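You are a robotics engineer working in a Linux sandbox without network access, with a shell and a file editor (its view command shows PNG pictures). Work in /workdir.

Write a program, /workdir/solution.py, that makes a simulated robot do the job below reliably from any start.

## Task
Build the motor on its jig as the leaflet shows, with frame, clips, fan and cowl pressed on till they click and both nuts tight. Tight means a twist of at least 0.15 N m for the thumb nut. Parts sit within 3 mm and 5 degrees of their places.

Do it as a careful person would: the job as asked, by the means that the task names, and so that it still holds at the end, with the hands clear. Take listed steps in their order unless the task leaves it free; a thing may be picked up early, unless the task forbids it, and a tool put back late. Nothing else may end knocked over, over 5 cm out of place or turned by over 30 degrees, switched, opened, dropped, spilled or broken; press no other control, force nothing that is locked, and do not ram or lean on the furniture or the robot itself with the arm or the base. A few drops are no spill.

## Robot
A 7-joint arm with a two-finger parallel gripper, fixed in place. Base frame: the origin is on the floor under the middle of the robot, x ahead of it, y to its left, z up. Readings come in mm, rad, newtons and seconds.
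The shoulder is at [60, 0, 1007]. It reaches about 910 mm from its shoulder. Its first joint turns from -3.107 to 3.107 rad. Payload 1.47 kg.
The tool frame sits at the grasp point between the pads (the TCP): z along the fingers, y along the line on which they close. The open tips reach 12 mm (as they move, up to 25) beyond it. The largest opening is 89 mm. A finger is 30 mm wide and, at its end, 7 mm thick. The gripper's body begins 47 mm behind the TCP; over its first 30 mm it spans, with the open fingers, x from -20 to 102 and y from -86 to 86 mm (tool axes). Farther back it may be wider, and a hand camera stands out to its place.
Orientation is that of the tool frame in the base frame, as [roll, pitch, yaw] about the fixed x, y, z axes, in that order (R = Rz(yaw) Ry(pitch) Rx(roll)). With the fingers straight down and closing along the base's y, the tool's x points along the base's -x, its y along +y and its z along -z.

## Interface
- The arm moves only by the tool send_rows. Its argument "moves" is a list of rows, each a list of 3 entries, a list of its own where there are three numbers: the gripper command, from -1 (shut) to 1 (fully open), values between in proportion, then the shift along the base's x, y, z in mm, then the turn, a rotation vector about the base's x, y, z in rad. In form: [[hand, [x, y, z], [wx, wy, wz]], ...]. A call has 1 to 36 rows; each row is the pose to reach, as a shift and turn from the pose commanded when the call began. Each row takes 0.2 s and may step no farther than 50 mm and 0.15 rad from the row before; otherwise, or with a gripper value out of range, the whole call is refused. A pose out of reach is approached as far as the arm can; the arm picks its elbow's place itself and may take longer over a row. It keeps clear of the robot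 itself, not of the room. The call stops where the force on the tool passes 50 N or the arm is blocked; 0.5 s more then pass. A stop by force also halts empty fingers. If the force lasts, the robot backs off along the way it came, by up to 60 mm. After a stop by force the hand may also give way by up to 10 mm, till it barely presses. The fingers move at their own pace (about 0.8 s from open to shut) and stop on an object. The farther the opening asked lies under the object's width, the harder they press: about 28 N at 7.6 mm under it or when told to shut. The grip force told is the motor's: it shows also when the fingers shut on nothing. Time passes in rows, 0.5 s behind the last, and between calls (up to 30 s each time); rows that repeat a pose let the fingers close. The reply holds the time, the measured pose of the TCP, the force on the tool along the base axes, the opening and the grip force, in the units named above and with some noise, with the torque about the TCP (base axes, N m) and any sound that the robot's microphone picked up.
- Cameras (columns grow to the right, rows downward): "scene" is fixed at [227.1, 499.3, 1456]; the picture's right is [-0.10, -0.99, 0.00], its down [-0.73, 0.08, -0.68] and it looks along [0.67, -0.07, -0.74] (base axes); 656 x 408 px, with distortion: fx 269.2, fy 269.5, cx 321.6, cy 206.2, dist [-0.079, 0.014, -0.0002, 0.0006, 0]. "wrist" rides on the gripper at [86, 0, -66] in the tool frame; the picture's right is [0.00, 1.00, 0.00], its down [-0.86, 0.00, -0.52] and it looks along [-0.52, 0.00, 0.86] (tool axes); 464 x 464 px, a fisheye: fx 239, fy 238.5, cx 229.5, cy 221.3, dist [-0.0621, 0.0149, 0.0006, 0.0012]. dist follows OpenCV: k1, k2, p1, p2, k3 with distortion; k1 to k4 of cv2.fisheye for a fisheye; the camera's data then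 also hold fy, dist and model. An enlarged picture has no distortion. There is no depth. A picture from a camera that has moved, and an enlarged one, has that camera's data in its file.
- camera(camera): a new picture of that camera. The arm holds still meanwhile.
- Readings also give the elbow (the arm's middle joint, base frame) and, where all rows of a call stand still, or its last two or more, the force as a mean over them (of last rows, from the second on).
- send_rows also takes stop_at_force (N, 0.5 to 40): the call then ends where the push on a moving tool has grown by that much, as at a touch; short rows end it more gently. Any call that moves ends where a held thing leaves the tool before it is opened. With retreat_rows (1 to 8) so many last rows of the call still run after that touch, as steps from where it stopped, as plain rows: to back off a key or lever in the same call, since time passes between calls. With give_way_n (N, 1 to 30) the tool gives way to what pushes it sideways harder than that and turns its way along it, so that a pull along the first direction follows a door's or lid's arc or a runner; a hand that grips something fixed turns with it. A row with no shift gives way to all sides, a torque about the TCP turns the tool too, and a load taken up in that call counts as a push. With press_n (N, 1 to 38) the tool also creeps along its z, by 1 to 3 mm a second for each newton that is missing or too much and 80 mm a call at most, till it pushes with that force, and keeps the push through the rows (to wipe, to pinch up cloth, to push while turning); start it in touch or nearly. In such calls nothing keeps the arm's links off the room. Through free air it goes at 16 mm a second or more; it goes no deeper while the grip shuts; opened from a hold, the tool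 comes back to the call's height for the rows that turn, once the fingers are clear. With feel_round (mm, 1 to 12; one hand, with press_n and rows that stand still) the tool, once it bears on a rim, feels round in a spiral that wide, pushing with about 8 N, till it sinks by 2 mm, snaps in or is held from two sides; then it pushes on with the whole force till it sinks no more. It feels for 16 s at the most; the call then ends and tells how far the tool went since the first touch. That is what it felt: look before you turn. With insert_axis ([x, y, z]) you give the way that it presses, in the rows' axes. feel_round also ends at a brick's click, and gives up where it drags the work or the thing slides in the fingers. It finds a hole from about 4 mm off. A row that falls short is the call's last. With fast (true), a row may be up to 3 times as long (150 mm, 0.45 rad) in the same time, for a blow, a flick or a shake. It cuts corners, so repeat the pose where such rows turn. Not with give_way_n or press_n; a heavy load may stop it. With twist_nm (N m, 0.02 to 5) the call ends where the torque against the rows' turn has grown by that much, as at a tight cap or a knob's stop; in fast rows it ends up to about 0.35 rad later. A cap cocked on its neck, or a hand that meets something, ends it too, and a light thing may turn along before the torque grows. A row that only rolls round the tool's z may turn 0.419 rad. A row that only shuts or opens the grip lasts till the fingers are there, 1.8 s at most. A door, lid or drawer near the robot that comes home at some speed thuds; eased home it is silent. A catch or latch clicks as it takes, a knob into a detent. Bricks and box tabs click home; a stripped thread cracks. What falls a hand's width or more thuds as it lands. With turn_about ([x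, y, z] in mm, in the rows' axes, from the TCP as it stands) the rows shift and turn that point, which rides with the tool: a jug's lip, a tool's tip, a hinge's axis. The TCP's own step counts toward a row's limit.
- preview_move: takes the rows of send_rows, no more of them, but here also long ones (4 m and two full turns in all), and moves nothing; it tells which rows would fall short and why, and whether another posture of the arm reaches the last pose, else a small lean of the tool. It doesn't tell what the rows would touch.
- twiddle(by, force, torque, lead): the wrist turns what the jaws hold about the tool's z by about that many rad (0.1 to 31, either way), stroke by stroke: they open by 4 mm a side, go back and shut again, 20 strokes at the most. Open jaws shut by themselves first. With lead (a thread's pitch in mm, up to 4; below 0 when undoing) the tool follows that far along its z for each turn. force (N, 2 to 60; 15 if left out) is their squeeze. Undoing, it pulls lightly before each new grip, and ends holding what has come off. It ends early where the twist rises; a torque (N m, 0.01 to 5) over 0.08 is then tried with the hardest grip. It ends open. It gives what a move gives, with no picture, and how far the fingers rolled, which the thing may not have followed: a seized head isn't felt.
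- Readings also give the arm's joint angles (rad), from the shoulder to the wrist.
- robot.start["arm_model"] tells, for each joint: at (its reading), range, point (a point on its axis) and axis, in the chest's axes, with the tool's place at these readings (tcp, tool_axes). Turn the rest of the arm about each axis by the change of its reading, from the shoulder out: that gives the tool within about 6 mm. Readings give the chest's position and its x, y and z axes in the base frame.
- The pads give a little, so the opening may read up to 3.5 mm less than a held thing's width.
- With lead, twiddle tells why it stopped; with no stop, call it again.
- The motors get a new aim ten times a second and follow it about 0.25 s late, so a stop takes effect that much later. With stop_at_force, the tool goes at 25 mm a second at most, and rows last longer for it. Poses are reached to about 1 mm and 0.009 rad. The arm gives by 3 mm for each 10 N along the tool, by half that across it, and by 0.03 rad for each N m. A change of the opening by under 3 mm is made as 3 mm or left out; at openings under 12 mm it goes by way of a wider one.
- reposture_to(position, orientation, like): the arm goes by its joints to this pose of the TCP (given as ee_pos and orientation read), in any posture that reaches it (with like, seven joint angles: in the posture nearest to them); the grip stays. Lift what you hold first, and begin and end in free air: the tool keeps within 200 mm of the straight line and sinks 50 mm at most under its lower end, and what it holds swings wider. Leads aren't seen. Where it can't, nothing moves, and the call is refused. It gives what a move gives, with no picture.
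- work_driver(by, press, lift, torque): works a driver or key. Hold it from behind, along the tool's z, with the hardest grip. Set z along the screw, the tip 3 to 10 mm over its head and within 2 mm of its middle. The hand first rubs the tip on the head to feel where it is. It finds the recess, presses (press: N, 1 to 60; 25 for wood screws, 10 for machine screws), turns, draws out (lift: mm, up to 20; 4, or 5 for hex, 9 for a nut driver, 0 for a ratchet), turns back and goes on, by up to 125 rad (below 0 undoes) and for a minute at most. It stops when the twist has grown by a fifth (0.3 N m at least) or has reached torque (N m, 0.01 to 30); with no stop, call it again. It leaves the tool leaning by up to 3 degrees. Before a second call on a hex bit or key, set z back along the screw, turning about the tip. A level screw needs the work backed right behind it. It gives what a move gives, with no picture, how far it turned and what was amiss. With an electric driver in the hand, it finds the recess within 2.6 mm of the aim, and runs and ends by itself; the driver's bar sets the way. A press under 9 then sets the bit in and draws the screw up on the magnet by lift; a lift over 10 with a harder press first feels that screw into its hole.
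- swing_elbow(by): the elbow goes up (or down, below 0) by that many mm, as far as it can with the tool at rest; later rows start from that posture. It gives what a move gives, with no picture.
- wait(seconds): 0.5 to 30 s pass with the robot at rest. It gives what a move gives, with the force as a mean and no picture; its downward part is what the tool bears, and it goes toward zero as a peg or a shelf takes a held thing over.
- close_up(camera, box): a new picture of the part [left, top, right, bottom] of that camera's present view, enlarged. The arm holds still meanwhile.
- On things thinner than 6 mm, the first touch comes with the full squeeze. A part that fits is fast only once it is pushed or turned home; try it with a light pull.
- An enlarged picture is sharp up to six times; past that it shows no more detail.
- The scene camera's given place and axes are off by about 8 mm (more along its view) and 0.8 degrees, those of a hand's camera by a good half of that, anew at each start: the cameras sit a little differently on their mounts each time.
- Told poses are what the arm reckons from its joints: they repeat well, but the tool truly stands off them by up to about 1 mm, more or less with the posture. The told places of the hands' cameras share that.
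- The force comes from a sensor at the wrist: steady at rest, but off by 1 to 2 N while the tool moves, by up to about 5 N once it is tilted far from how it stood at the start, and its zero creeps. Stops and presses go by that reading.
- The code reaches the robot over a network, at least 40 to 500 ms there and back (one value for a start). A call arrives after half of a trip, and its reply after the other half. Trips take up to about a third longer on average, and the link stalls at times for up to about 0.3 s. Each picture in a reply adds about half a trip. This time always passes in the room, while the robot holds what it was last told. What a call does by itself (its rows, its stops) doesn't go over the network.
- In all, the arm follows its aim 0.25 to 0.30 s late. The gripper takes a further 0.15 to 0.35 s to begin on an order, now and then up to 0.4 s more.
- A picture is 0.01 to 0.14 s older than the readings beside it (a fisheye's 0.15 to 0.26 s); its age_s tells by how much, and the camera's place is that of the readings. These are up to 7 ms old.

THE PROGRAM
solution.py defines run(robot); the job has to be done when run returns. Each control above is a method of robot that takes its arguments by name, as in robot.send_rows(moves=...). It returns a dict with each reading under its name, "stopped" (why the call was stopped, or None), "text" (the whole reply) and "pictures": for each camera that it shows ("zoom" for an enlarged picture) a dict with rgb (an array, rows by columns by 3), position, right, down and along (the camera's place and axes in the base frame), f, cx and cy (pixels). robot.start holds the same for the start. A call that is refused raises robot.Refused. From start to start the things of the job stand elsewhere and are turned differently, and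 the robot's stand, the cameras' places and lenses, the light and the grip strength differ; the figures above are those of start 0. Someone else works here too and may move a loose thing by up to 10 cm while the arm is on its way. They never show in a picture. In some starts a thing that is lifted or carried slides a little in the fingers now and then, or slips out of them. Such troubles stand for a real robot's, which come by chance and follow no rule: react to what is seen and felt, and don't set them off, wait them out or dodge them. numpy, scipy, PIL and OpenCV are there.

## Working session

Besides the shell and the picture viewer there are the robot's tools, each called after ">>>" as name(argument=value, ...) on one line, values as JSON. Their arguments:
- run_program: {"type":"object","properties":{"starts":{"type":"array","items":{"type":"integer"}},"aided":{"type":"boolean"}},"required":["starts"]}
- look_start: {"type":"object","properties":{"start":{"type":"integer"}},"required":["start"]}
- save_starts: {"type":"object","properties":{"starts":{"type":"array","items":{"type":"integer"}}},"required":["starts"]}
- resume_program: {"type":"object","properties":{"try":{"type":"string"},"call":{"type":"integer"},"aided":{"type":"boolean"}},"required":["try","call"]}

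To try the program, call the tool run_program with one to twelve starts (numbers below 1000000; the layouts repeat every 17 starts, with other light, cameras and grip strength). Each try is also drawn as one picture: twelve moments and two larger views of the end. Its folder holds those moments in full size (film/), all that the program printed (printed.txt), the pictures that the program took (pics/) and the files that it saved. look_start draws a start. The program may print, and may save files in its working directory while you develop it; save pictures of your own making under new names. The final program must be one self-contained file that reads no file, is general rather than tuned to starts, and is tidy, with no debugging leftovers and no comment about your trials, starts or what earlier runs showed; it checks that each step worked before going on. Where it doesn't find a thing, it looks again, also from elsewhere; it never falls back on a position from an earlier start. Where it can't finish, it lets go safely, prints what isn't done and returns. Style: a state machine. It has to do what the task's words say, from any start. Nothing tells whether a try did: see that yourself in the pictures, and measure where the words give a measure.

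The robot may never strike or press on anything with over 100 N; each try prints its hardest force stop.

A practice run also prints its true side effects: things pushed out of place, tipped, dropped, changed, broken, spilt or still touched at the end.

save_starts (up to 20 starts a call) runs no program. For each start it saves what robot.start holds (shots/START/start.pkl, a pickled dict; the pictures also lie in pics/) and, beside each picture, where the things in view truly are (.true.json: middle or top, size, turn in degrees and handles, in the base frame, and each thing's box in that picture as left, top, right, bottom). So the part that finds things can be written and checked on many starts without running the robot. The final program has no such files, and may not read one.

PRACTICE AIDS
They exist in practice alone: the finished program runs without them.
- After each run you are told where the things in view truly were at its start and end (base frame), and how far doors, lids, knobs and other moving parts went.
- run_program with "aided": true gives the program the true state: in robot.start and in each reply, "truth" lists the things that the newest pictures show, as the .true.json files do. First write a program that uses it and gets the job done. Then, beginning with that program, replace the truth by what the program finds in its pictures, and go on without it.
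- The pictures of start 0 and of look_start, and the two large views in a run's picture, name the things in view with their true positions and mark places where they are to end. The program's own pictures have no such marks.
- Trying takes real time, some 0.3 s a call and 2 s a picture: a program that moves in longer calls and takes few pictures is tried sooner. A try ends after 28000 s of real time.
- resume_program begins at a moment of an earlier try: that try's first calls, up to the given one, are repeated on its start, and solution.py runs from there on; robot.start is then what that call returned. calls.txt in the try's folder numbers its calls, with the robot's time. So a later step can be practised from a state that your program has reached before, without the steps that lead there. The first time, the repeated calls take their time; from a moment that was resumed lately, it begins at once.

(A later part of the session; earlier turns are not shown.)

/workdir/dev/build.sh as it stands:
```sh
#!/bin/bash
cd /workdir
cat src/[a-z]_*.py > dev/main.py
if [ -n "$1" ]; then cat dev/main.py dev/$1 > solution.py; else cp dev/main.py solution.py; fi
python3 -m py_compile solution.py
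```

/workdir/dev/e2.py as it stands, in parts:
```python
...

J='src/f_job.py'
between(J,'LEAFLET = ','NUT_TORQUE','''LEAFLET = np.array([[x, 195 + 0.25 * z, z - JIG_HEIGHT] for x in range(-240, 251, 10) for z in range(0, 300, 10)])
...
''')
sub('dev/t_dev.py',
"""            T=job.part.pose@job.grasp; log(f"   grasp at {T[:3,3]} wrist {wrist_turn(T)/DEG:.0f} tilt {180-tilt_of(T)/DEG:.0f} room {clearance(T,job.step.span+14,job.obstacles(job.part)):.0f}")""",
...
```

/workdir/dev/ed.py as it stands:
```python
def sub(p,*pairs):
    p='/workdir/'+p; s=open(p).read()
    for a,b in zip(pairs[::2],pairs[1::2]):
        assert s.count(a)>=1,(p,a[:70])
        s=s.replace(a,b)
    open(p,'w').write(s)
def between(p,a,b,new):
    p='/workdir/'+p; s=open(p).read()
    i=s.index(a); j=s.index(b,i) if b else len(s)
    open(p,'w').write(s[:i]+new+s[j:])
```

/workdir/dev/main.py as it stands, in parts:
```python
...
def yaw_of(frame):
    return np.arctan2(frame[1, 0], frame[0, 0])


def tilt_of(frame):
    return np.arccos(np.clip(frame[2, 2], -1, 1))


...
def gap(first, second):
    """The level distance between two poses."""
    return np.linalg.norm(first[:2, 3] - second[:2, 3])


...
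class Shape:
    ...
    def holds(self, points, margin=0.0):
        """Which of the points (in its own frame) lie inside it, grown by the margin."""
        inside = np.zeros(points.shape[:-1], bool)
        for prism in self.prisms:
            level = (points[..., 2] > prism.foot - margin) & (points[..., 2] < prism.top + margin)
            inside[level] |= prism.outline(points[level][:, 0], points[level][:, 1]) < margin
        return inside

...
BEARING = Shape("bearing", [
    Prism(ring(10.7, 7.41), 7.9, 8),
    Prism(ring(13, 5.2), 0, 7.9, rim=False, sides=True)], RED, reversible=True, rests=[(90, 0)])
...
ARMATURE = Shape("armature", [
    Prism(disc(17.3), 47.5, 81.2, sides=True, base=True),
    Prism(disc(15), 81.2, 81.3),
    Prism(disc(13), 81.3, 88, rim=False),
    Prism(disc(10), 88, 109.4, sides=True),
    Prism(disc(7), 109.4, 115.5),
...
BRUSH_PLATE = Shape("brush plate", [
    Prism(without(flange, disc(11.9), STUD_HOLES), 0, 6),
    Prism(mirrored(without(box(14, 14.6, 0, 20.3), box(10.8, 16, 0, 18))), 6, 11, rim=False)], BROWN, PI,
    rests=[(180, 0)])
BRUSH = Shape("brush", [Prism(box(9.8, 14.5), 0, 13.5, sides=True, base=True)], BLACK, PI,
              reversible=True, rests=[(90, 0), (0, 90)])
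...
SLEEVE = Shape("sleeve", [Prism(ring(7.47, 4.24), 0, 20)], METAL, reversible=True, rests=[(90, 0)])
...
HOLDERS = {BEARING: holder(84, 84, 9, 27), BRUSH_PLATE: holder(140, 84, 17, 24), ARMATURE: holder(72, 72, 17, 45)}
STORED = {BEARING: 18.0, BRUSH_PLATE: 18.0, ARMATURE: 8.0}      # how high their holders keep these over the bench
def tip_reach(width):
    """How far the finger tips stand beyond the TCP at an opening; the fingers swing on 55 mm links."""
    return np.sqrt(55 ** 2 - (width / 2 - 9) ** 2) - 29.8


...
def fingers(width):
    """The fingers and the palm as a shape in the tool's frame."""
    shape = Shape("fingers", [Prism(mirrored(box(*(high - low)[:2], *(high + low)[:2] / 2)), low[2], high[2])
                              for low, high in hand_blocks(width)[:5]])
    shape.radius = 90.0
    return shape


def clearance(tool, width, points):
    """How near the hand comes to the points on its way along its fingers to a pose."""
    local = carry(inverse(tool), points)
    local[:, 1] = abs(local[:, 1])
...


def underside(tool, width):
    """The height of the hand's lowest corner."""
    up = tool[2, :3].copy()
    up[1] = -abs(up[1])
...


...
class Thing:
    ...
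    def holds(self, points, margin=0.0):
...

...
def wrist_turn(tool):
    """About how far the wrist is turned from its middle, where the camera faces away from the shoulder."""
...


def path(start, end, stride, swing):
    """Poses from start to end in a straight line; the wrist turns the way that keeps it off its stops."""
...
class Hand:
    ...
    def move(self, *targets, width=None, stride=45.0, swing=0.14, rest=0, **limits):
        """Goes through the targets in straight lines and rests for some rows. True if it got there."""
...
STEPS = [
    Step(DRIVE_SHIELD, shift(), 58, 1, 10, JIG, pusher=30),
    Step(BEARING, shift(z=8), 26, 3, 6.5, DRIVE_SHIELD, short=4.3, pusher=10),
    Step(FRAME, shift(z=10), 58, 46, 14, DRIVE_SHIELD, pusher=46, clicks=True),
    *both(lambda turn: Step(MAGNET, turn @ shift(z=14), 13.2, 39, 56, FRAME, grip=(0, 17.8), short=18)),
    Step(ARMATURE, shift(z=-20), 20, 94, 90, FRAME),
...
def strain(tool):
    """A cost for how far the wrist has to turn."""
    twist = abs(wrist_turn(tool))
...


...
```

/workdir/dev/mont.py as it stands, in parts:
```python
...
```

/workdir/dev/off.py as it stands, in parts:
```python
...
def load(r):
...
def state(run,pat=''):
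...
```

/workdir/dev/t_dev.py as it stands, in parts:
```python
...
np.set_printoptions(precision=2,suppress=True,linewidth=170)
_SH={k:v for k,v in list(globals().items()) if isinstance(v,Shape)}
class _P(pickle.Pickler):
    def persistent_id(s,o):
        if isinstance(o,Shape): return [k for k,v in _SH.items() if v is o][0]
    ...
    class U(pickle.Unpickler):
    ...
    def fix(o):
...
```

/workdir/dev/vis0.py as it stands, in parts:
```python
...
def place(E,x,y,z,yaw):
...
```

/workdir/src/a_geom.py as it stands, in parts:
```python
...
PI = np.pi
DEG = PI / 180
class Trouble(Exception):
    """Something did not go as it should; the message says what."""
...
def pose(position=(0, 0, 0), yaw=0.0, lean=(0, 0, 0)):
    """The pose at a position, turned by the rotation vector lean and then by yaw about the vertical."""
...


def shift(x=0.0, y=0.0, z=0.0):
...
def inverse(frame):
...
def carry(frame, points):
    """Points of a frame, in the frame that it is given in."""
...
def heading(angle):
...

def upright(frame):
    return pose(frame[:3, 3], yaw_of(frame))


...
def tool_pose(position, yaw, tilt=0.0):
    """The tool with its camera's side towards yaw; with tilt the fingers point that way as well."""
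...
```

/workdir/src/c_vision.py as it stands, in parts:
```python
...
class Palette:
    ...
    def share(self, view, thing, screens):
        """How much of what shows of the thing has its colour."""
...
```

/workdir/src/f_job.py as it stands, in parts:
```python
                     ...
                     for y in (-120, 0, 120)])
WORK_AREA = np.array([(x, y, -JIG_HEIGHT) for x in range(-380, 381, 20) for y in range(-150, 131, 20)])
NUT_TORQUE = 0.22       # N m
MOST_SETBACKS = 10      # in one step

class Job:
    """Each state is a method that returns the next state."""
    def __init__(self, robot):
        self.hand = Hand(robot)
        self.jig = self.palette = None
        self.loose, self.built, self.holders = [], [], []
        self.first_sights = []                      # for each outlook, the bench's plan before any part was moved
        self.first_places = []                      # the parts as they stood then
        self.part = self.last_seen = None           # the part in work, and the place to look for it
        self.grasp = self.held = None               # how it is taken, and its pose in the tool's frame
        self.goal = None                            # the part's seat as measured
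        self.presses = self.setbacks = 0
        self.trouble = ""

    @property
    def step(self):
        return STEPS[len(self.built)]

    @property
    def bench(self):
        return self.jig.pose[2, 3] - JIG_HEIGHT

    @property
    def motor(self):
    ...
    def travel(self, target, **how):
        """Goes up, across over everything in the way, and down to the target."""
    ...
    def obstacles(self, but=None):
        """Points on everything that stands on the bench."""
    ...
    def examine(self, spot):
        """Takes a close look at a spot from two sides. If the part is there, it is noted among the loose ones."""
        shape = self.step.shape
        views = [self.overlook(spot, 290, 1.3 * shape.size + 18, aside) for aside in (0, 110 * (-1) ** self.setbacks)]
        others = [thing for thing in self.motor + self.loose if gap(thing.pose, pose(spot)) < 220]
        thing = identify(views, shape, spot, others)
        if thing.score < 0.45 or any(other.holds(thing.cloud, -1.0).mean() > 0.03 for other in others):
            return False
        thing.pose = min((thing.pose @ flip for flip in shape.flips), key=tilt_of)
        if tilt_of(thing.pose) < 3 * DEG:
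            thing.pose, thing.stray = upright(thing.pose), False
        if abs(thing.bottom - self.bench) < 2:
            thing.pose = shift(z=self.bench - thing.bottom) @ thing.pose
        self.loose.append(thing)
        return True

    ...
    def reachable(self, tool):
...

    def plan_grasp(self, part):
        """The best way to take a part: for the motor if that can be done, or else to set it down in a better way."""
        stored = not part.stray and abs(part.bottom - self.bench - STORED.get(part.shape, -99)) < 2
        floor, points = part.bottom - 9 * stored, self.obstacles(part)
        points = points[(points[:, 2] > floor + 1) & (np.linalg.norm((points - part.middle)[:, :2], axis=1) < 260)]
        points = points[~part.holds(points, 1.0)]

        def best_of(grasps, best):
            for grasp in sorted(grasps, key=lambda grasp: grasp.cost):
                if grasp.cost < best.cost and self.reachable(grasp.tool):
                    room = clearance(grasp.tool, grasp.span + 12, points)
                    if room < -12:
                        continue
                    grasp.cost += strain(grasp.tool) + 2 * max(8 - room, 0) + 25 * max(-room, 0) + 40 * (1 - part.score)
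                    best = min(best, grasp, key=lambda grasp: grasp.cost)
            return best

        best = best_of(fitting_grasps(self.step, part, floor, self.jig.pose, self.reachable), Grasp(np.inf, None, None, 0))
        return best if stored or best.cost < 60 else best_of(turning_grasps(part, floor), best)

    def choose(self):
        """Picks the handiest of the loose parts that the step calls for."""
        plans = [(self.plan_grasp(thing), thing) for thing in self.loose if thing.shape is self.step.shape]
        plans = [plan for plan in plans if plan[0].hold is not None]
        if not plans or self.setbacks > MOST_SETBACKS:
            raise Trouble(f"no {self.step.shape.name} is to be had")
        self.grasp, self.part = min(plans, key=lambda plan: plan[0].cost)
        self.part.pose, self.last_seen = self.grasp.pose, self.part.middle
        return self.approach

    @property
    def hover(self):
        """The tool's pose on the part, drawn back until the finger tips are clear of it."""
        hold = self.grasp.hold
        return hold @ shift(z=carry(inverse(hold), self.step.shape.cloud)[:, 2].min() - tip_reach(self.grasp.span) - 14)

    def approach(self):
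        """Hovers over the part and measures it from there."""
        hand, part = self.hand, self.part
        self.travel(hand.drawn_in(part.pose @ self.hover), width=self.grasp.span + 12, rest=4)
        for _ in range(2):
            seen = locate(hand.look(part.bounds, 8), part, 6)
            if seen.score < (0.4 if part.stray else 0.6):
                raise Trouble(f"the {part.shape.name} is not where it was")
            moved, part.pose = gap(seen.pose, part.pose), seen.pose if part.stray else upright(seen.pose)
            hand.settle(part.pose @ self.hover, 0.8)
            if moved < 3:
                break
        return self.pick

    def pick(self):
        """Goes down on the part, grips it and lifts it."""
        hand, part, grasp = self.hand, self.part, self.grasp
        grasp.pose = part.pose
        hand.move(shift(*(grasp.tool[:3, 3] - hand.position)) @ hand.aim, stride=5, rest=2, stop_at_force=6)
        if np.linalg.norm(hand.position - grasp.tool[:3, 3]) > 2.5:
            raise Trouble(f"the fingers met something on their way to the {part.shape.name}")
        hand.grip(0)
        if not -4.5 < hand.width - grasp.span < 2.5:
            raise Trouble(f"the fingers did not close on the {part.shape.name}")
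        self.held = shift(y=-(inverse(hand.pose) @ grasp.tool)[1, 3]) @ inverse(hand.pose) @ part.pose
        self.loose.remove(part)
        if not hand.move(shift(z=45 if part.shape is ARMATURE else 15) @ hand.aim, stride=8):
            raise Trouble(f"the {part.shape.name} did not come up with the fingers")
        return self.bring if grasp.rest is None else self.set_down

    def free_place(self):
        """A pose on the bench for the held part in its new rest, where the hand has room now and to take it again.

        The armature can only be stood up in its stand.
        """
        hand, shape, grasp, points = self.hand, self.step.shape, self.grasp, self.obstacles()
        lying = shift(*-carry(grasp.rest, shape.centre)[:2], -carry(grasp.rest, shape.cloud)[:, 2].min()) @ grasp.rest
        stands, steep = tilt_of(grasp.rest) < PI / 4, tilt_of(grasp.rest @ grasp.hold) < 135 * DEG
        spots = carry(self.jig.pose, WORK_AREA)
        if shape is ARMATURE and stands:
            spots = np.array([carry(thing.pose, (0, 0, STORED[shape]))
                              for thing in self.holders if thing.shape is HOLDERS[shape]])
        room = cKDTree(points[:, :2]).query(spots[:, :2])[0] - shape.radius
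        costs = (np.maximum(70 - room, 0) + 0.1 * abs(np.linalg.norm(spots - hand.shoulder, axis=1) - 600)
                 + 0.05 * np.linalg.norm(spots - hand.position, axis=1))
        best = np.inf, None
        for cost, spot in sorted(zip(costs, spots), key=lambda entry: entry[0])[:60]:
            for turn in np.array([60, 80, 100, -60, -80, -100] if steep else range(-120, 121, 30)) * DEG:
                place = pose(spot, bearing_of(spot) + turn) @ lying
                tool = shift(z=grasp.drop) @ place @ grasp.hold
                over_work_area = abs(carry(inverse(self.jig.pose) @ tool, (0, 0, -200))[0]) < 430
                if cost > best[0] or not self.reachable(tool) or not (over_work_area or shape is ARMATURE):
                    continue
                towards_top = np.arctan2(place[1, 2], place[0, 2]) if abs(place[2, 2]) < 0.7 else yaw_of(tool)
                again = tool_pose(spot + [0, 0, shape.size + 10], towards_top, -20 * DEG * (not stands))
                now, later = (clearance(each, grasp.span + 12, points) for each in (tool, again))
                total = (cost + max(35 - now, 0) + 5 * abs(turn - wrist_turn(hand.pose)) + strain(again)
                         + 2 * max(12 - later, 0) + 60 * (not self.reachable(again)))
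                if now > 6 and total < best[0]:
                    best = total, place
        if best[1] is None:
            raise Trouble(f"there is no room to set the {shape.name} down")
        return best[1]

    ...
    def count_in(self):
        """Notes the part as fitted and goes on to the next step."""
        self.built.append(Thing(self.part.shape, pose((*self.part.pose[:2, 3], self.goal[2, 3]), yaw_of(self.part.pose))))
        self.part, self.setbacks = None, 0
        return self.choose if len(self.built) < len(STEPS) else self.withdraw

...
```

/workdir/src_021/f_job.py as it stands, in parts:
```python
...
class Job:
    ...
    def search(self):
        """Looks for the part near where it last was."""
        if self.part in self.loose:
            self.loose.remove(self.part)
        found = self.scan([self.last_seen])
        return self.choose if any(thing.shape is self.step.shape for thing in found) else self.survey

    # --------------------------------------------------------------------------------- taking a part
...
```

```bash
cd /workdir; cat dev/off.py dev/x7.py dev/ed.py dev/lg2.sh dev/ov.sh; ls; ls tries | tail -5; ls tries/024* 
```

```text
import sys,pickle,json,glob,time
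sys.path.insert(0,'/workdir/dev')
from main import *
np.set_printoptions(precision=2,suppress=True,linewidth=170)
NAMES={'drive end shield':DRIVE_SHIELD,'fan end shield':FAN_SHIELD,'small ball bearing':BEARING,'curved magnet':MAGNET,'small armature':ARMATURE,'brush plate':BRUSH_PLATE,
 'small carbon brush':BRUSH,'spacer sleeve':SLEEVE,'thumb nut':NUT,'brush clip':CLIP,'motor frame':FRAME}
def shape_of(n):
    if n in NAMES: return NAMES[n]
    if 'cowl' in n: return COWL
    if 'fan' in n: return FAN
def truth(s):
    out=[]
    for f in glob.glob(f'/workdir/shots/{s%17}/pics/*.true.json'):
        for t in json.load(open(f))['things']:
            sh=shape_of(t['name'])
            if sh is None: continue
            P=pose((*t['centre'][:2],t['foot_top_z'][0]),t['yaw']*DEG)
            if sh is MAGNET: P=P@shift(y=-17.6)
            if not any(o.shape is sh and gap(o.pose,P)<3 for o in out): out.append(Thing(sh,P))
    return out
def load(r):
    d=pickle.load(open(f'/workdir/runs/{r}/survey.pkl','rb'))
    views=[View(p,t,w).correct(d['mount'],d['bias']) for c,p,t,w in d['views']]
    cal=[View(p,t,w).correct(d['mount'],d['bias']) for p,t,w in d['cal']]
    return d,views,cal
RUNS=['008_start2','009_start0','009_start7','009_start11','009_start12']
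def draw(view,things,k=2):
    im=cv2.resize(view.picture['rgb'][...,::-1],None,fx=k,fy=k,interpolation=cv2.INTER_CUBIC)
    im=np.clip(im*(200/np.percentile(im,99)),0,255).astype(np.uint8).copy()
    for t in things:
        e=view.edges_of(t)
        if len(e)==0: continue
        for p in view.project(carry(t.pose,e[:,:3])):
            cv2.circle(im,(int((p[0]+.5)*k),int((p[1]+.5)*k)),0 if k<2 else 1,(0,0,255),-1)
    return im
def V(run,n):
    f=glob.glob(f'/workdir/runs/{run}*/views/{n:04d}.pkl')[0]
    d=pickle.load(open(f,'rb')); v=View(d['picture'],d['tool'],d['width']).correct(d['mount'],d['bias']); v.reading=d['reading']; v.name=f'{run}:{n}'
    return v
def state(run,pat=''):
    import main
    f=sorted(glob.glob(f'/workdir/runs/{run}*/st/*{pat}*'))[-1]
    class U(pickle.Unpickler):
        def persistent_load(s,k): return None if k=='ROBOT' else getattr(main,k)
    memo={}
    def fix(o):
        if isinstance(o,dict) and '__cls' in o:
            if id(o) not in memo:
                c=getattr(main,o['__cls']); n=c.__new__(c); memo[id(o)]=n
                n.__dict__.update({k:fix(v) for k,v in o['d'].items()})
            return memo[id(o)]
        if isinstance(o,list): return [fix(x) for x in o]
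        if isinstance(o,tuple): return tuple(fix(x) for x in o)
        return o
    return fix(U(open(f,'rb')).load())[0]
def show(items,cols=3,k=1.4,out='/workdir/pics/m.png',screens=()):
    ims=[]
    for it in items:
        v,things=it if isinstance(it,tuple) else (it,[])
        im=cv2.resize(v.picture['rgb'][...,::-1],None,fx=k,fy=k,interpolation=cv2.INTER_CUBIC)
        im=(np.clip(im/np.percentile(im,99.5),0,1)**0.7*255).astype(np.uint8).copy()
        for t in things:
            if isinstance(t,Thing):
                e=v.edges_of(t,screens); pts=carry(t.pose,e[:,:3]) if len(e) else []
            else: pts=t
            for p in (v.project(pts) if len(pts) else []): cv2.circle(im,(int((p[0]+.5)*k),int((p[1]+.5)*k)),1,(0,0,255),-1)
        cv2.putText(im,v.name,(3,14),0,0.5,(0,255,255),1); ims.append(im)
    while len(ims)%cols: ims.append(0*ims[0])
    cv2.imwrite(out,np.vstack([np.hstack(ims[i:i+cols]) for i in range(0,len(ims),cols)]))
from off import *
job=state('021_start2','0036')
B=job.bench
job.hand.robot=None
for k,rest,at in [(11,(90,0),(150,-60)),(3,(90,0),(-300,-100)),(3,(-90,0),(-300,-100)),(7,(0,90),(150,-60)),(9,(90,0),(150,-60)),(9,(0,90),(150,-60)),(9,(180,0),(150,-60)),(15,(90,0),(150,-60)),(15,(180,0),(150,-60)),(7,(90,0),(150,-60)),(17,(180,0),(150,-60)),(17,(90,0),(150,-60)),(18,(90,0),(150,-60)),(6,(180,0),(-300,-100)),(14,(180,0),(-300,-100)),(5,(76,0),(-300,-100)),(2,(90,0,12),(-100,140)),(5,(90,0),(-300,-100)),(5,(101,0),(-300,-100)),(18,(180,0),(150,-60)),(1,(90,0),(150,-60)),(0,(180,0),(-300,-100))]:
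    st=STEPS[k]; sh=st.shape
    job.loose=[]; job.built=[]
    Job.step=property(lambda s,st=st:st)
    p=Thing(sh,pose(yaw=0.9)@leaning(*rest),stray=True); c=carry(job.jig.pose,(*at,0))
    p.pose=shift(*c[:2]-p.middle[:2],B-p.bottom)@p.pose
    t=time.time(); g=job.plan_grasp(p)
    if g.hold is None: print(sh.name,rest,'none'); continue
    T=g.tool; tip=carry(T,(0,0,tip_reach(g.span)))
    f=contact(carry(inverse(g.hold@shift(z=tip_reach(g.span))),sh.skin))
    job.grasp=g; t1=time.time()-t; pl=job.free_place()
    print(f"{sh.name:9.9}{str(rest):12} cost {g.cost:.0f} span {g.span:.1f} tilt {np.arcsin(-T[2,0])/DEG:.0f} wrist {wrist_turn(T)/DEG:.0f} tip h {tip[2]-B:.1f} under {underside(T,g.span)-B:.1f} len {f[2]:.0f} to {tilt_of(g.rest)/DEG:.0f} slant {180-tilt_of(g.rest@g.hold)/DEG:.0f} drop {g.drop:.1f} tip own {carry(g.hold,(0,0,tip_reach(g.span))).round()} {t1:.1f}s {time.time()-t-t1:.1f}s",carry(inverse(job.jig.pose)@pl,sh.centre)[:2].round(),round(wrist_turn(pl@g.hold)/DEG))
def sub(p,*pairs):
    p='/workdir/'+p; s=open(p).read()
    for a,b in zip(pairs[::2],pairs[1::2]):
        assert s.count(a)>=1,(p,a[:70])
        s=s.replace(a,b)
    open(p,'w').write(s)
def between(p,a,b,new):
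    p='/workdir/'+p; s=open(p).read()
    i=s.index(a); j=s.index(b,i) if b else len(s)
    open(p,'w').write(s[:i]+new+s[j:])
#!/bin/bash
# lg2.sh run from to [width]: condensed log between call numbers
cd /workdir; awk -v a=$2 -v b=$3 '{ if (match($0,/call [0-9]+/)) n=substr($0,RSTART+5,RLENGTH-5)+0; else if (match($0,/^   #[0-9]+/)) n=substr($0,5,RLENGTH-4)+0; if(n>=a&&n<=b)print}' runs/$1*/log.txt | grep -v -E "^   #[0-9]+ [0-9]+  t.*w[0-9.]+$|^== .* (approach|pick|release|choose|recover) |joints" | sed -E 's/; the commanded pose is now the measured one//; s/ +/ /g' | cut -c1-${4:-200}
#!/bin/bash
# ov.sh run from to [cols scale]
cd /workdir; f=$(ls runs/$1*/ov/* | awk -F/ -v a=$2 -v b=$3 '{n=substr($NF,1,4)+0; if(n>=a&&n<=b)print}')
python3 dev/mont.py pics/m.png ${4:-4} ${5:-0.55} $f
__pycache__
dev
pics
runs
shots
solution.py
src
src_021
start0ls: cannot access 'tries': No such file or directory
ls: cannot access 'tries/024*': No such file or directory
```

```bash
cd /workdir; for d in runs/024*/; do echo $d; grep -E "^(OK|FAILED)" $d/printed.txt | cut -c1-110; done; ls runs/024_start9/st | head -50 | tr '\n' ' '
```

```text
runs/024_start1/
OK thumb nut calls 44-68 setbacks 1
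FAILED frame calls 72-112: 
FAILED armature calls 113-224: 
OK bearing calls 225-250 setbacks 1
OK brush plate calls 254-301 setbacks 3
OK fan calls 305-329 setbacks 1
OK cowl calls 333-454 setbacks 8
OK brush calls 458-484 setbacks 1
OK clip calls 488-530 setbacks 2
OK magnet calls 534-576 setbacks 2
OK fan end shield calls 580-613 setbacks 2
OK sleeve calls 617-672 setbacks 3
runs/024_start4/
OK thumb nut calls 44-108 setbacks 5
OK frame calls 112-135 setbacks 1
OK armature calls 139-258 setbacks 8
OK bearing calls 262-288 setbacks 1
FAILED brush plate calls 292-321: 
OK fan calls 322-345 setbacks 1
OK cowl calls 349-409 setbacks 3
FAILED brush calls 413-509: 
OK clip calls 510-716 setbacks 8
OK magnet calls 720-764 setbacks 2
OK fan end shield calls 768-791 setbacks 1
OK sleeve calls 795-822 setbacks 1
runs/024_start6/
OK thumb nut calls 44-79 setbacks 2
OK frame calls 83-115 setbacks 2
OK armature calls 119-158 setbacks 2
OK bearing calls 162-185 setbacks 1
OK brush plate calls 189-213 setbacks 1
OK fan calls 217-240 setbacks 1
FAILED cowl calls 244-308: 
FAILED brush calls 309-387: 
OK clip calls 388-429 setbacks 2
OK magnet calls 433-506 setbacks 4
OK fan end shield calls 510-533 setbacks 1
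FAILED sleeve calls 537-875: 
runs/024_start9/
FAILED thumb nut calls 44-138: 
FAILED frame calls 139-182: 
OK armature calls 183-235 setbacks 3
FAILED bearing calls 239-357: 
FAILED brush plate calls 358-389: 
OK fan calls 390-414 setbacks 1
OK cowl calls 418-443 setbacks 1
FAILED brush calls 447-544: 
OK clip calls 545-602 setbacks 3
OK magnet calls 606-649 setbacks 2
OK fan end shield calls 653-678 setbacks 1
OK sleeve calls 682-723 setbacks 2
0044_0_choose.pkl 0061_0_choose.pkl 0069_0_set_down.pkl 0071_0_set_down.pkl 0081_0_choose.pkl 0088_0_set_down.pkl 0090_0_set_down.pkl 0092_0_set_down.pkl 0102_0_choose.pkl 0110_0_set_down.pkl 0112_0_set_down.pkl 0114_0_set_down.pkl 0124_0_choose.pkl 0132_0_set_down.pkl 0134_0_set_down.pkl 0139_0_choose.pkl 0183_0_choose.pkl 0200_0_choose.pkl 0207_0_set_down.pkl 0213_0_choose.pkl 0220_0_set_down.pkl 0227_0_choose.pkl 0239_0_choose.pkl 0256_0_choose.pkl 0267_0_choose.pkl 0277_0_choose.pkl 0288_0_choose.pkl 0298_0_choose.pkl 0309_0_choose.pkl 0319_0_choose.pkl 0333_0_choose.pkl 0343_0_choose.pkl 0353_0_choose.pkl 0358_0_choose.pkl 0380_0_choose.pkl 0381_0_choose.pkl 0382_0_choose.pkl 0383_0_choose.pkl 0384_0_choose.pkl 0385_0_choose.pkl 0386_0_choose.pkl 0387_0_choose.pkl 0388_0_choose.pkl 0389_0_choose.pkl 0390_0_choose.pkl 0407_0_choose.pkl 0418_0_choose.pkl 0436_0_choose.pkl 0447_0_choose.pkl 0468_0_choose.pkl 
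```

```bash
cd /workdir/dev; cat > /tmp/e1.py <<'EOF'
from ed import *
F='src/f_job.py'
sub(F,
'''for x in range(-380, 381, 20) for y in range(-150, 131, 20)])''','''for x in range(-380, 381, 20) for y in range(-120, 131, 20)])''',
'MOST_SETBACKS = 10 ','MOST_SETBACKS = 16 ',
'''        self.presses = self.setbacks = 0
''','''        self.misses = []                            # the tool's poses at which the fingers failed to get it
        self.presses = self.setbacks = 0
''',
'''        if thing.score < 0.45 or any(other.holds(thing.cloud, -1.0).mean() > 0.03 for other in others):
            return False
''','''        if (thing.score < (0.55 if shape in (BRUSH, SLEEVE) else 0.38)
                or max(self.palette.share(view, thing, others) for view in views) < 0.15
                or any(other.holds(thing.cloud, -1.0).mean() > 0.03 for other in others)
                or any(other.holds(thing.cloud, -2.0).mean() > 0.3 for other in self.holders)):
            return False
''',
'''                    grasp.cost += strain(grasp.tool) + 2 * max(8 - room, 0) + 25 * max(-room, 0) + 40 * (1 - part.score)
''','''                    grasp.cost += (strain(grasp.tool) + 2 * max(8 - room, 0) + 25 * max(-room, 0) + 40 * (1 - part.score)
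                                   + 25 * sum(alike(grasp.tool, miss) for miss in self.misses) ** 2)
''',
'''        self.part, self.setbacks = None, 0
''','''        self.part, self.misses, self.setbacks = None, [], 0
''',
'''        grasp.pose = part.pose
        hand.move(shift(*(grasp''','''        grasp.pose = part.pose
        self.misses.append(grasp.tool)
        hand.move(shift(*(grasp''',
'''        self.loose.remove(part)
        if not hand.move(shift(z=45''','''        self.loose.remove(part)
        if grasp.rest is None:
            self.misses.pop()
        if not hand.move(shift(z=45''',
'''        hand, shape, grasp, points = self.hand, self.step.shape, self.grasp, self.obstacles()
        lying''','''        hand, shape, grasp, points = self.hand, self.step.shape, self.grasp, thinned(self.obstacles(), 6)
        lying''',
'''        for cost, spot in sorted(zip(costs, spots), key=lambda entry: entry[0])[:60]:
            for turn in np.array([60, 80, 100, -60, -80, -100] if steep else range(-120, 121, 30)) * DEG:
''','''        costs += 30 * np.maximum(10 - room, 0) * (len(spots) > 1)
        for cost, spot in sorted(zip(costs, spots), key=lambda entry: entry[0]):
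            for turn in [turn * DEG for turn in range(-135, 136, 15) if abs(turn) >= 60 or not steep]:
''',
'''                now, later = (clearance(each, grasp.span + 12, points) for each in (tool, again))
                total = (cost + max(35 - now, 0) + 5 * abs(turn - wrist_turn(hand.pose)) + strain(again)
                         + 2 * max(12 - later, 0) + 60 * (not self.reachable(again)))
                if now > 6 and total < best[0]:
''','''                now, later = (clearance(each, grasp.span + 12, points) for each in (tool, again))
                total = (cost + max(35 - now, 0) + 5 * abs(turn - wrist_turn(hand.pose)) + strain(again)
                         + 2 * max(12 - later, 0) + 60 * (not self.reachable(again)))
                if now > 5 and total < best[0]:
''',
)
between(F,'    def choose(self):','    @property\n    def hover','''    def choose(self):
        """Picks the handiest of the loose parts that the step calls for."""
        plans = [(self.plan_grasp(thing), thing) for thing in self.loose if thing.shape is self.step.shape]
        if not plans or self.setbacks > MOST_SETBACKS:
            raise Trouble(f"no {self.step.shape.name} is to be had")
        self.grasp, self.part = min(plans, key=lambda plan: plan[0].cost)
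        self.last_seen = self.part.middle
        if self.grasp.cost > CRAMPED:
            way = self.way_out()
            if way:
                return lambda: self.nudge(*way)
        if self.grasp.hold is None:
            raise Trouble(f"the fingers cannot get at the {self.step.shape.name}")
        self.part.pose = self.grasp.pose
        return self.approach

    def way_out(self):
        """The tool's first and last pose for a push that gives the part the most room, if there is one."""
        part, cloud, points = self.part, self.part.cloud, thinned(self.obstacles(self.part), 4)
        beside = cKDTree(points[points[:, 2] > part.bottom + 1, :2])
        best = -np.inf, None
        for yaw in np.arange(0, 360, 15) * DEG:
            way = heading(yaw)
            across = abs((cloud - part.middle) @ heading(yaw + PI / 2))
            behind = ((cloud[across < 19] - part.middle) @ way).min() - 20
            start = tool_pose((*(part.middle + behind * way)[:2], self.bench + 3 + tip_reach(0)), yaw + PI / 2)
            start = min((start, start @ pose(yaw=PI)), key=strain)
            ends = [shift(*length * way) @ start for length in (0, 20, 40, 60)]
            while min(clearance(tool, 0, points) for tool in ends) < 1:
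                ends = [shift(z=2) @ tool for tool in ends]
            rooms = [beside.query((cloud + length * way)[:, :2])[0].min() for length in (0, 15, 30, 50)]
            x, y, _ = carry(inverse(self.jig.pose), part.middle + 50 * way)
            rolls = abs(part.pose[2, 2]) < 0.5 and not part.shape.period
            merit = min(rooms[-1], 40) - max(abs(x) - 380, -120 - y, 0) - 15 * rolls * (1 - abs(part.pose[:3, 2] @ way))
            if (underside(ends[0], 0) < cloud[:, 2].max() - 4 and min(rooms[1:]) > min(rooms[0], 4)
                    and clearance(ends[0], 0, cloud) > 1 and all(map(self.reachable, ends)) and merit > best[0]):
                best = merit, (ends[0], ends[-1])
        return best[1]

    def nudge(self, start, end):
        """Pushes the part out of a corner with the shut fingers."""
        hand = self.hand
        self.travel(shift(z=self.part.cloud[:, 2].max() - self.bench + 15) @ start, width=0, rest=2)
        if hand.move(start, stride=5, stop_at_force=5):
            hand.move(end, stride=3, stop_at_force=12)
        hand.move(shift(*(start - end)[:3, 3] / 12) @ hand.aim, shift(z=60) @ hand.aim, stride=10)
        raise Trouble(f"the {self.part.shape.name} lay where the fingers could not take it")

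''')
sub(F,'''MOST_SETBACKS = 16 ''','''CRAMPED = 260           # the cost of a grasp above which the part is better pushed to where there is room
MOST_SETBACKS = 16 ''')
sub('src/a_geom.py','''def upright(frame):''','''def alike(first, second):
    """Whether two poses of the tool put the pads in much the same place."""
    change = inverse(first) @ second
    return np.linalg.norm(change[:3, 3]) < 12 and min(abs(change[1, 1]), change[2, 2]) > np.cos(20 * DEG)


def thinned(points, cell):
    """One of the points from each cube of that size, the highest."""
    points = points[np.argsort(-points[:, 2])]
    return points[np.unique(points // cell, axis=0, return_index=True)[1]]


def upright(frame):''')
sub('dev/t_dev.py','''_SH={k:v for k,v in list(globals().items()) if isinstance(v,Shape)}
''','''_SH={k:v for k,v in list(globals().items()) if isinstance(v,Shape)}
_SH.update({'H:'+k:HOLDERS[v] for k,v in list(_SH.items()) if v in HOLDERS})
''')
sub('dev/off.py','''return None if k=='ROBOT' else getattr(main,k)''','''return None if k=='ROBOT' else HOLDERS[getattr(main,k[2:])] if k[:2]=='H:' else {'PEG':HOLDERS[BEARING],'STAND':HOLDERS[ARMATURE]}.get(k) or getattr(main,k)''',
'''    return fix(U(open(f,'rb')).load())[0]''','''    job=fix(U(open(f,'rb')).load())[0]; job.__dict__.setdefault('misses',[]); return job''')
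EOF
python3 /tmp/e1.py 2>&1 || PYTHONPATH=. python3 /tmp/e1.py; cd ..; grep -n "misses" src/f_job.py
```

```text
Traceback (most recent call last):
  File "/tmp/e1.py", line 1, in <module>
    from ed import *
ModuleNotFoundError: No module named 'ed'
25:        self.misses = []                            # the tool's poses at which the fingers failed to get it
246:                                   + 25 * sum(alike(grasp.tool, miss) for miss in self.misses) ** 2)
325:        self.misses.append(grasp.tool)
335:            self.misses.pop()
555:        self.part, self.misses, self.setbacks = None, [], 0
```

```bash
cd /workdir/dev; cat > /tmp/e2.py <<'EOF'
from ed import *
F='src/f_job.py'
sub(F,
'''        if self.grasp.cost > CRAMPED:
            way = self.way_out()
            if way:
                return lambda: self.nudge(*way)
''','''        self.push = self.way_out() if self.grasp.cost > CRAMPED and not self.stored(self.part) else None
        if self.push:
            return self.nudge
''',
'''    def nudge(self, start, end):
        """Pushes the part out of a corner with the shut fingers."""
        hand = self.hand
''','''    def nudge(self):
        """Pushes the part out of a corner with the shut fingers."""
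        hand, (start, end) = self.hand, self.push
''',
'''        raise Trouble(f"the {self.part.shape.name} lay where the fingers could not take it")
''','''        self.loose.remove(self.part)
        self.setbacks += 1
        return self.search
''',
'''        self.goal = None                            # the part's seat as measured
''','''        self.goal = None                            # the part's seat as measured
        self.push = None                            # the tool's first and last pose for pushing it out of a corner
''',
'''    def plan_grasp(self, part):
        """The best way to take a part: for the motor if that can be done, or else to set it down in a better way."""
        stored = not part.stray and abs(part.bottom - self.bench - STORED.get(part.shape, -99)) < 2
''','''    def stored(self, part):
        return not part.stray and abs(part.bottom - self.bench - STORED.get(part.shape, -99)) < 2

    def plan_grasp(self, part):
        """The best way to take a part: for the motor if that can be done, or else to set it down in a better way."""
        stored = self.stored(part)
''')
EOF
PYTHONPATH=. python3 /tmp/e2.py; cd ..; dev/build.sh t_dev.py
cat > dev/x14.py <<'EOF'
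from off import *
import os,main
for d in sorted(glob.glob('/workdir/runs/024*')):
    run=os.path.basename(d)
    for f in sorted(glob.glob(d+'/st/*')):
        n=os.path.basename(f)
        job=state(run,n)
        k=job.__dict__.get('k')
        if k is None: continue
        Job.step=property(lambda s,st=STEPS[k]:st)
        for h in job.holders:
            if h.shape is HOLDERS[BEARING] and any(t.shape is BRUSH_PLATE and gap(t.pose,h.pose)<5 for t in job.first_places): h.shape=HOLDERS[BRUSH_PLATE]
            h.pose=pose(h.pose[:3,3],yaw_of(job.jig.pose))
        t=time.time()
        if 'set_down' in n:
            try: pl=job.free_place(); r=f"place {carry(inverse(job.jig.pose)@pl,job.step.shape.centre)[:2].round()} wrist {wrist_turn(pl@job.grasp.hold)/DEG:.0f}"
            except Trouble as e: r=str(e)
            if 'no room' in r or time.time()-t>3: print(run,n,job.step.shape.name,f'slant {180-tilt_of(job.grasp.rest@job.grasp.hold)/DEG:.0f}',r,f'{time.time()-t:.1f}s',flush=True)
        else:
            p=job.loose[-1]
            if p.shape is not job.step.shape: continue
            g=job.plan_grasp(p); job.part=p
            if g.cost>170:
                w=job.way_out()
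                print(run,n,p.shape.name,carry(inverse(job.jig.pose),p.middle).round(),f'tilt {tilt_of(p.pose)/DEG:.0f} cost {g.cost:.0f}',w and (carry(inverse(job.jig.pose),w[0][:3,3]).round(),carry(inverse(job.jig.pose),w[1][:3,3]).round()),f'{time.time()-t:.1f}s',flush=True)
EOF
cd dev; timeout 570 python3 x14.py
```

```text
024_start1 0271_0_choose.pkl brush plate [278.  31. -24.] tilt 12 cost 203 None 9.3s
024_start1 0281_0_choose.pkl brush plate [278.  31. -24.] tilt 12 cost 197 None 9.9s
024_start1 0294_0_choose.pkl brush plate [293.  26. -24.] tilt 8 cost 235 None 6.7s
024_start1 0420_0_set_down.pkl cowl slant 75 place [ -40. -120.] wrist 62 4.2s
024_start4 0156_0_choose.pkl armature [-235.  134.  -16.] tilt 90 cost 380 None 68.1s
024_start4 0167_0_choose.pkl armature [-235.  134.  -17.] tilt 90 cost 375 None 68.9s
024_start4 0179_0_choose.pkl armature [-235.  134.  -16.] tilt 89 cost 369 None 67.1s
024_start4 0191_0_choose.pkl armature [-235.  134.  -17.] tilt 90 cost 376 None 66.8s
024_start4 0202_0_choose.pkl armature [-235.  134.  -16.] tilt 89 cost 295 None 67.4s
024_start4 0312_0_choose.pkl brush plate [280. 102. -16.] tilt 163 cost inf None 20.8s
024_start4 0313_0_choose.pkl brush plate [280. 102. -16.] tilt 163 cost inf None 20.8s
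024_start4 0314_0_choose.pkl brush plate [280. 102. -16.] tilt 163 cost inf None 21.2s
024_start4 0315_0_choose.pkl brush plate [280. 102. -16.] tilt 163 cost inf None 21.8s
024_start4 0316_0_choose.pkl brush plate [280. 102. -16.] tilt 163 cost inf None 21.6s
024_start4 0317_0_choose.pkl brush plate [280. 102. -16.] tilt 163 cost inf None 21.8s
```

```bash
cd /workdir/dev; cat > /tmp/e2.py <<'EOF'
from ed import *
F='src/f_job.py'
between(F,'    def way_out(self):','    def nudge(self):','''    def way_out(self):
        """The tool's first and last pose for a push that gives the part the most room, if there is one."""
        part, cloud, points = self.part, self.part.cloud, thinned(self.obstacles(self.part), 3)
        points = points[np.linalg.norm((points - part.middle)[:, :2], axis=1) < 260]
        beside, rolls = cKDTree(points[:, :2]), abs(part.pose[2, 2]) < 0.5 and not part.shape.period

        def merit(yaw):
            way = heading(yaw)
            x, y, _ = carry(inverse(self.jig.pose), part.middle + 50 * way)
            jammed = max(part.holds(points - length * way, -0.5).sum() for length in range(5, 51, 5))
            return (min(beside.query((cloud + 50 * way)[:, :2])[0].min(), 40) - max(abs(x) - 380, -120 - y, 0)
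                    - 15 * rolls * (1 - abs(part.pose[:3, 2] @ way)) - 0.5 * jammed)

        for worth, yaw in sorted(((merit(yaw), yaw) for yaw in np.arange(0, 360, 15) * DEG), reverse=True):
            way, heights = heading(yaw), np.arange(self.bench + 3, cloud[:, 2].max() - 3, 4) + tip_reach(0)
            ahead = cloud[abs((cloud - part.middle) @ heading(yaw + PI / 2)) < 19]
            behind = part.middle + (((ahead - part.middle) @ way).min() - 20) * way
            for height, quarters in product(heights if worth > -8 else (), (1, 3, 0, 2)):
                start = tool_pose((*behind[:2], height), yaw + quarters * PI / 2)
                tools = [shift(*length * way) @ start for length in (0, 20, 40, 60)]
                if strain(start) < 10 and clearance(start, 0, cloud) > 1 and all(
                        self.reachable(tool) and clearance(tool, 0, points) > 1 for tool in tools):
                    return start, tools[-1]
        return None

''')
EOF
PYTHONPATH=. python3 /tmp/e2.py; cd ..; dev/build.sh t_dev.py
cd dev; sed -i "s/^        job=state(run,n)/        if len(sys.argv)>1 and not any(a in run+'\/'+n for a in sys.argv[1:]): continue\n        job=state(run,n)/" x14.py; timeout 570 python3 x14.py start1/0271 start1/0294 start4/0156 start4/0202 start4/0312 start9 start6
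```

```text
024_start1 0271_0_choose.pkl brush plate [278.  31. -24.] tilt 12 cost 203 None 3.5s
024_start1 0294_0_choose.pkl brush plate [293.  26. -24.] tilt 8 cost 235 None 1.1s
024_start4 0156_0_choose.pkl armature [-235.  134.  -16.] tilt 90 cost 380 (array([-186.,   84.,    1.]), array([-228.,  127.,    1.])) 5.7s
024_start4 0202_0_choose.pkl armature [-235.  134.  -16.] tilt 89 cost 295 (array([-188.,   86.,    1.]), array([-230.,  129.,    1.])) 5.5s
024_start4 0312_0_choose.pkl brush plate [280. 102. -16.] tilt 163 cost inf None 0.9s
024_start6 0640_0_choose.pkl sleeve [164.  85. -26.] tilt 85 cost 225 None 5.4s
024_start9 0069_0_set_down.pkl thumb nut slant 75 place [ 320. -100.] wrist 77 9.0s
024_start9 0071_0_set_down.pkl thumb nut slant 75 place [ 320. -100.] wrist 77 8.9s
024_start9 0088_0_set_down.pkl thumb nut slant 75 place [ 320. -100.] wrist 77 8.5s
024_start9 0090_0_set_down.pkl thumb nut slant 75 place [ 320. -100.] wrist 77 8.9s
024_start9 0092_0_set_down.pkl thumb nut slant 75 place [ 320. -100.] wrist 77 8.9s
024_start9 0110_0_set_down.pkl thumb nut slant 75 place [ 320. -100.] wrist 77 9.0s
024_start9 0112_0_set_down.pkl thumb nut slant 75 place [ 320. -100.] wrist 77 8.9s
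024_start9 0114_0_set_down.pkl thumb nut slant 75 place [ 320. -100.] wrist 77 8.8s
024_start9 0132_0_set_down.pkl thumb nut slant 75 place [ 320. -100.] wrist 77 9.0s
024_start9 0134_0_set_down.pkl thumb nut slant 75 place [ 320. -100.] wrist 77 8.9s
024_start9 0207_0_set_down.pkl armature slant 0 place [-220.   80.] wrist 46 3.5s
024_start9 0380_0_choose.pkl brush plate [265. 132. -25.] tilt 12 cost inf None 1.2s
024_start9 0381_0_choose.pkl brush plate [265. 132. -25.] tilt 12 cost inf None 1.1s
024_start9 0382_0_choose.pkl brush plate [265. 132. -25.] tilt 12 cost inf None 1.2s
024_start9 0383_0_choose.pkl brush plate [265. 132. -25.] tilt 12 cost inf None 1.1s
024_start9 0384_0_choose.pkl brush plate [265. 132. -25.] tilt 12 cost inf None 1.1s
024_start9 0385_0_choose.pkl brush plate [265. 132. -25.] tilt 12 cost inf None 1.1s
024_start9 0386_0_choose.pkl brush plate [265. 132. -25.] tilt 12 cost inf None 1.1s
024_start9 0387_0_choose.pkl brush plate [265. 132. -25.] tilt 12 cost inf None 1.1s
024_start9 0388_0_choose.pkl brush plate [265. 132. -25.] tilt 12 cost inf None 1.1s
024_start9 0389_0_choose.pkl brush plate [265. 132. -25.] tilt 12 cost inf None 1.1s
024_start9 0476_0_set_down.pkl brush slant 75 there is no room to set the brush down 15.6s
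024_start9 0478_0_set_down.pkl brush slant 75 there is no room to set the brush down 15.9s
024_start9 0496_0_set_down.pkl brush slant 75 there is no room to set the brush down 15.5s
024_start9 0498_0_set_down.pkl brush slant 75 there is no room to set the brush down 15.0s
024_start9 0500_0_set_down.pkl brush slant 75 there is no room to set the brush down 14.3s
024_start9 0517_0_set_down.pkl brush slant 75 there is no room to set the brush down 14.2s
024_start9 0519_0_set_down.pkl brush slant 75 there is no room to set the brush down 14.4s
024_start9 0521_0_set_down.pkl brush slant 75 there is no room to set the brush down 14.8s
024_start9 0538_0_set_down.pkl brush slant 75 there is no room to set the brush down 15.0s
024_start9 0540_0_set_down.pkl brush slant 75 there is no room to set the brush down 14.9s
024_start9 0571_0_set_down.pkl clip slant 70 place [140. -20.] wrist 62 4.6s
```

```bash
cd /workdir; dev/ov.sh 024_start9 370 380 4 0.6; cp pics/m.png pics/m1.png; dev/ov.sh 024_start4 300 312 4 0.6; python3 - <<'EOF'
import cv2,numpy as np
a=cv2.imread('/workdir/pics/m1.png');b=cv2.imread('/workdir/pics/m.png'); print(a.shape,b.shape)
w=max(a.shape[1],b.shape[1]); p=lambda x:np.pad(x,((0,0),(0,w-x.shape[1]),(0,0)))
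cv2.imwrite('/workdir/pics/m.png',np.vstack([p(a),p(b)]))
EOF
```

```text
(417, 1668, 3) (417, 1668, 3)
```

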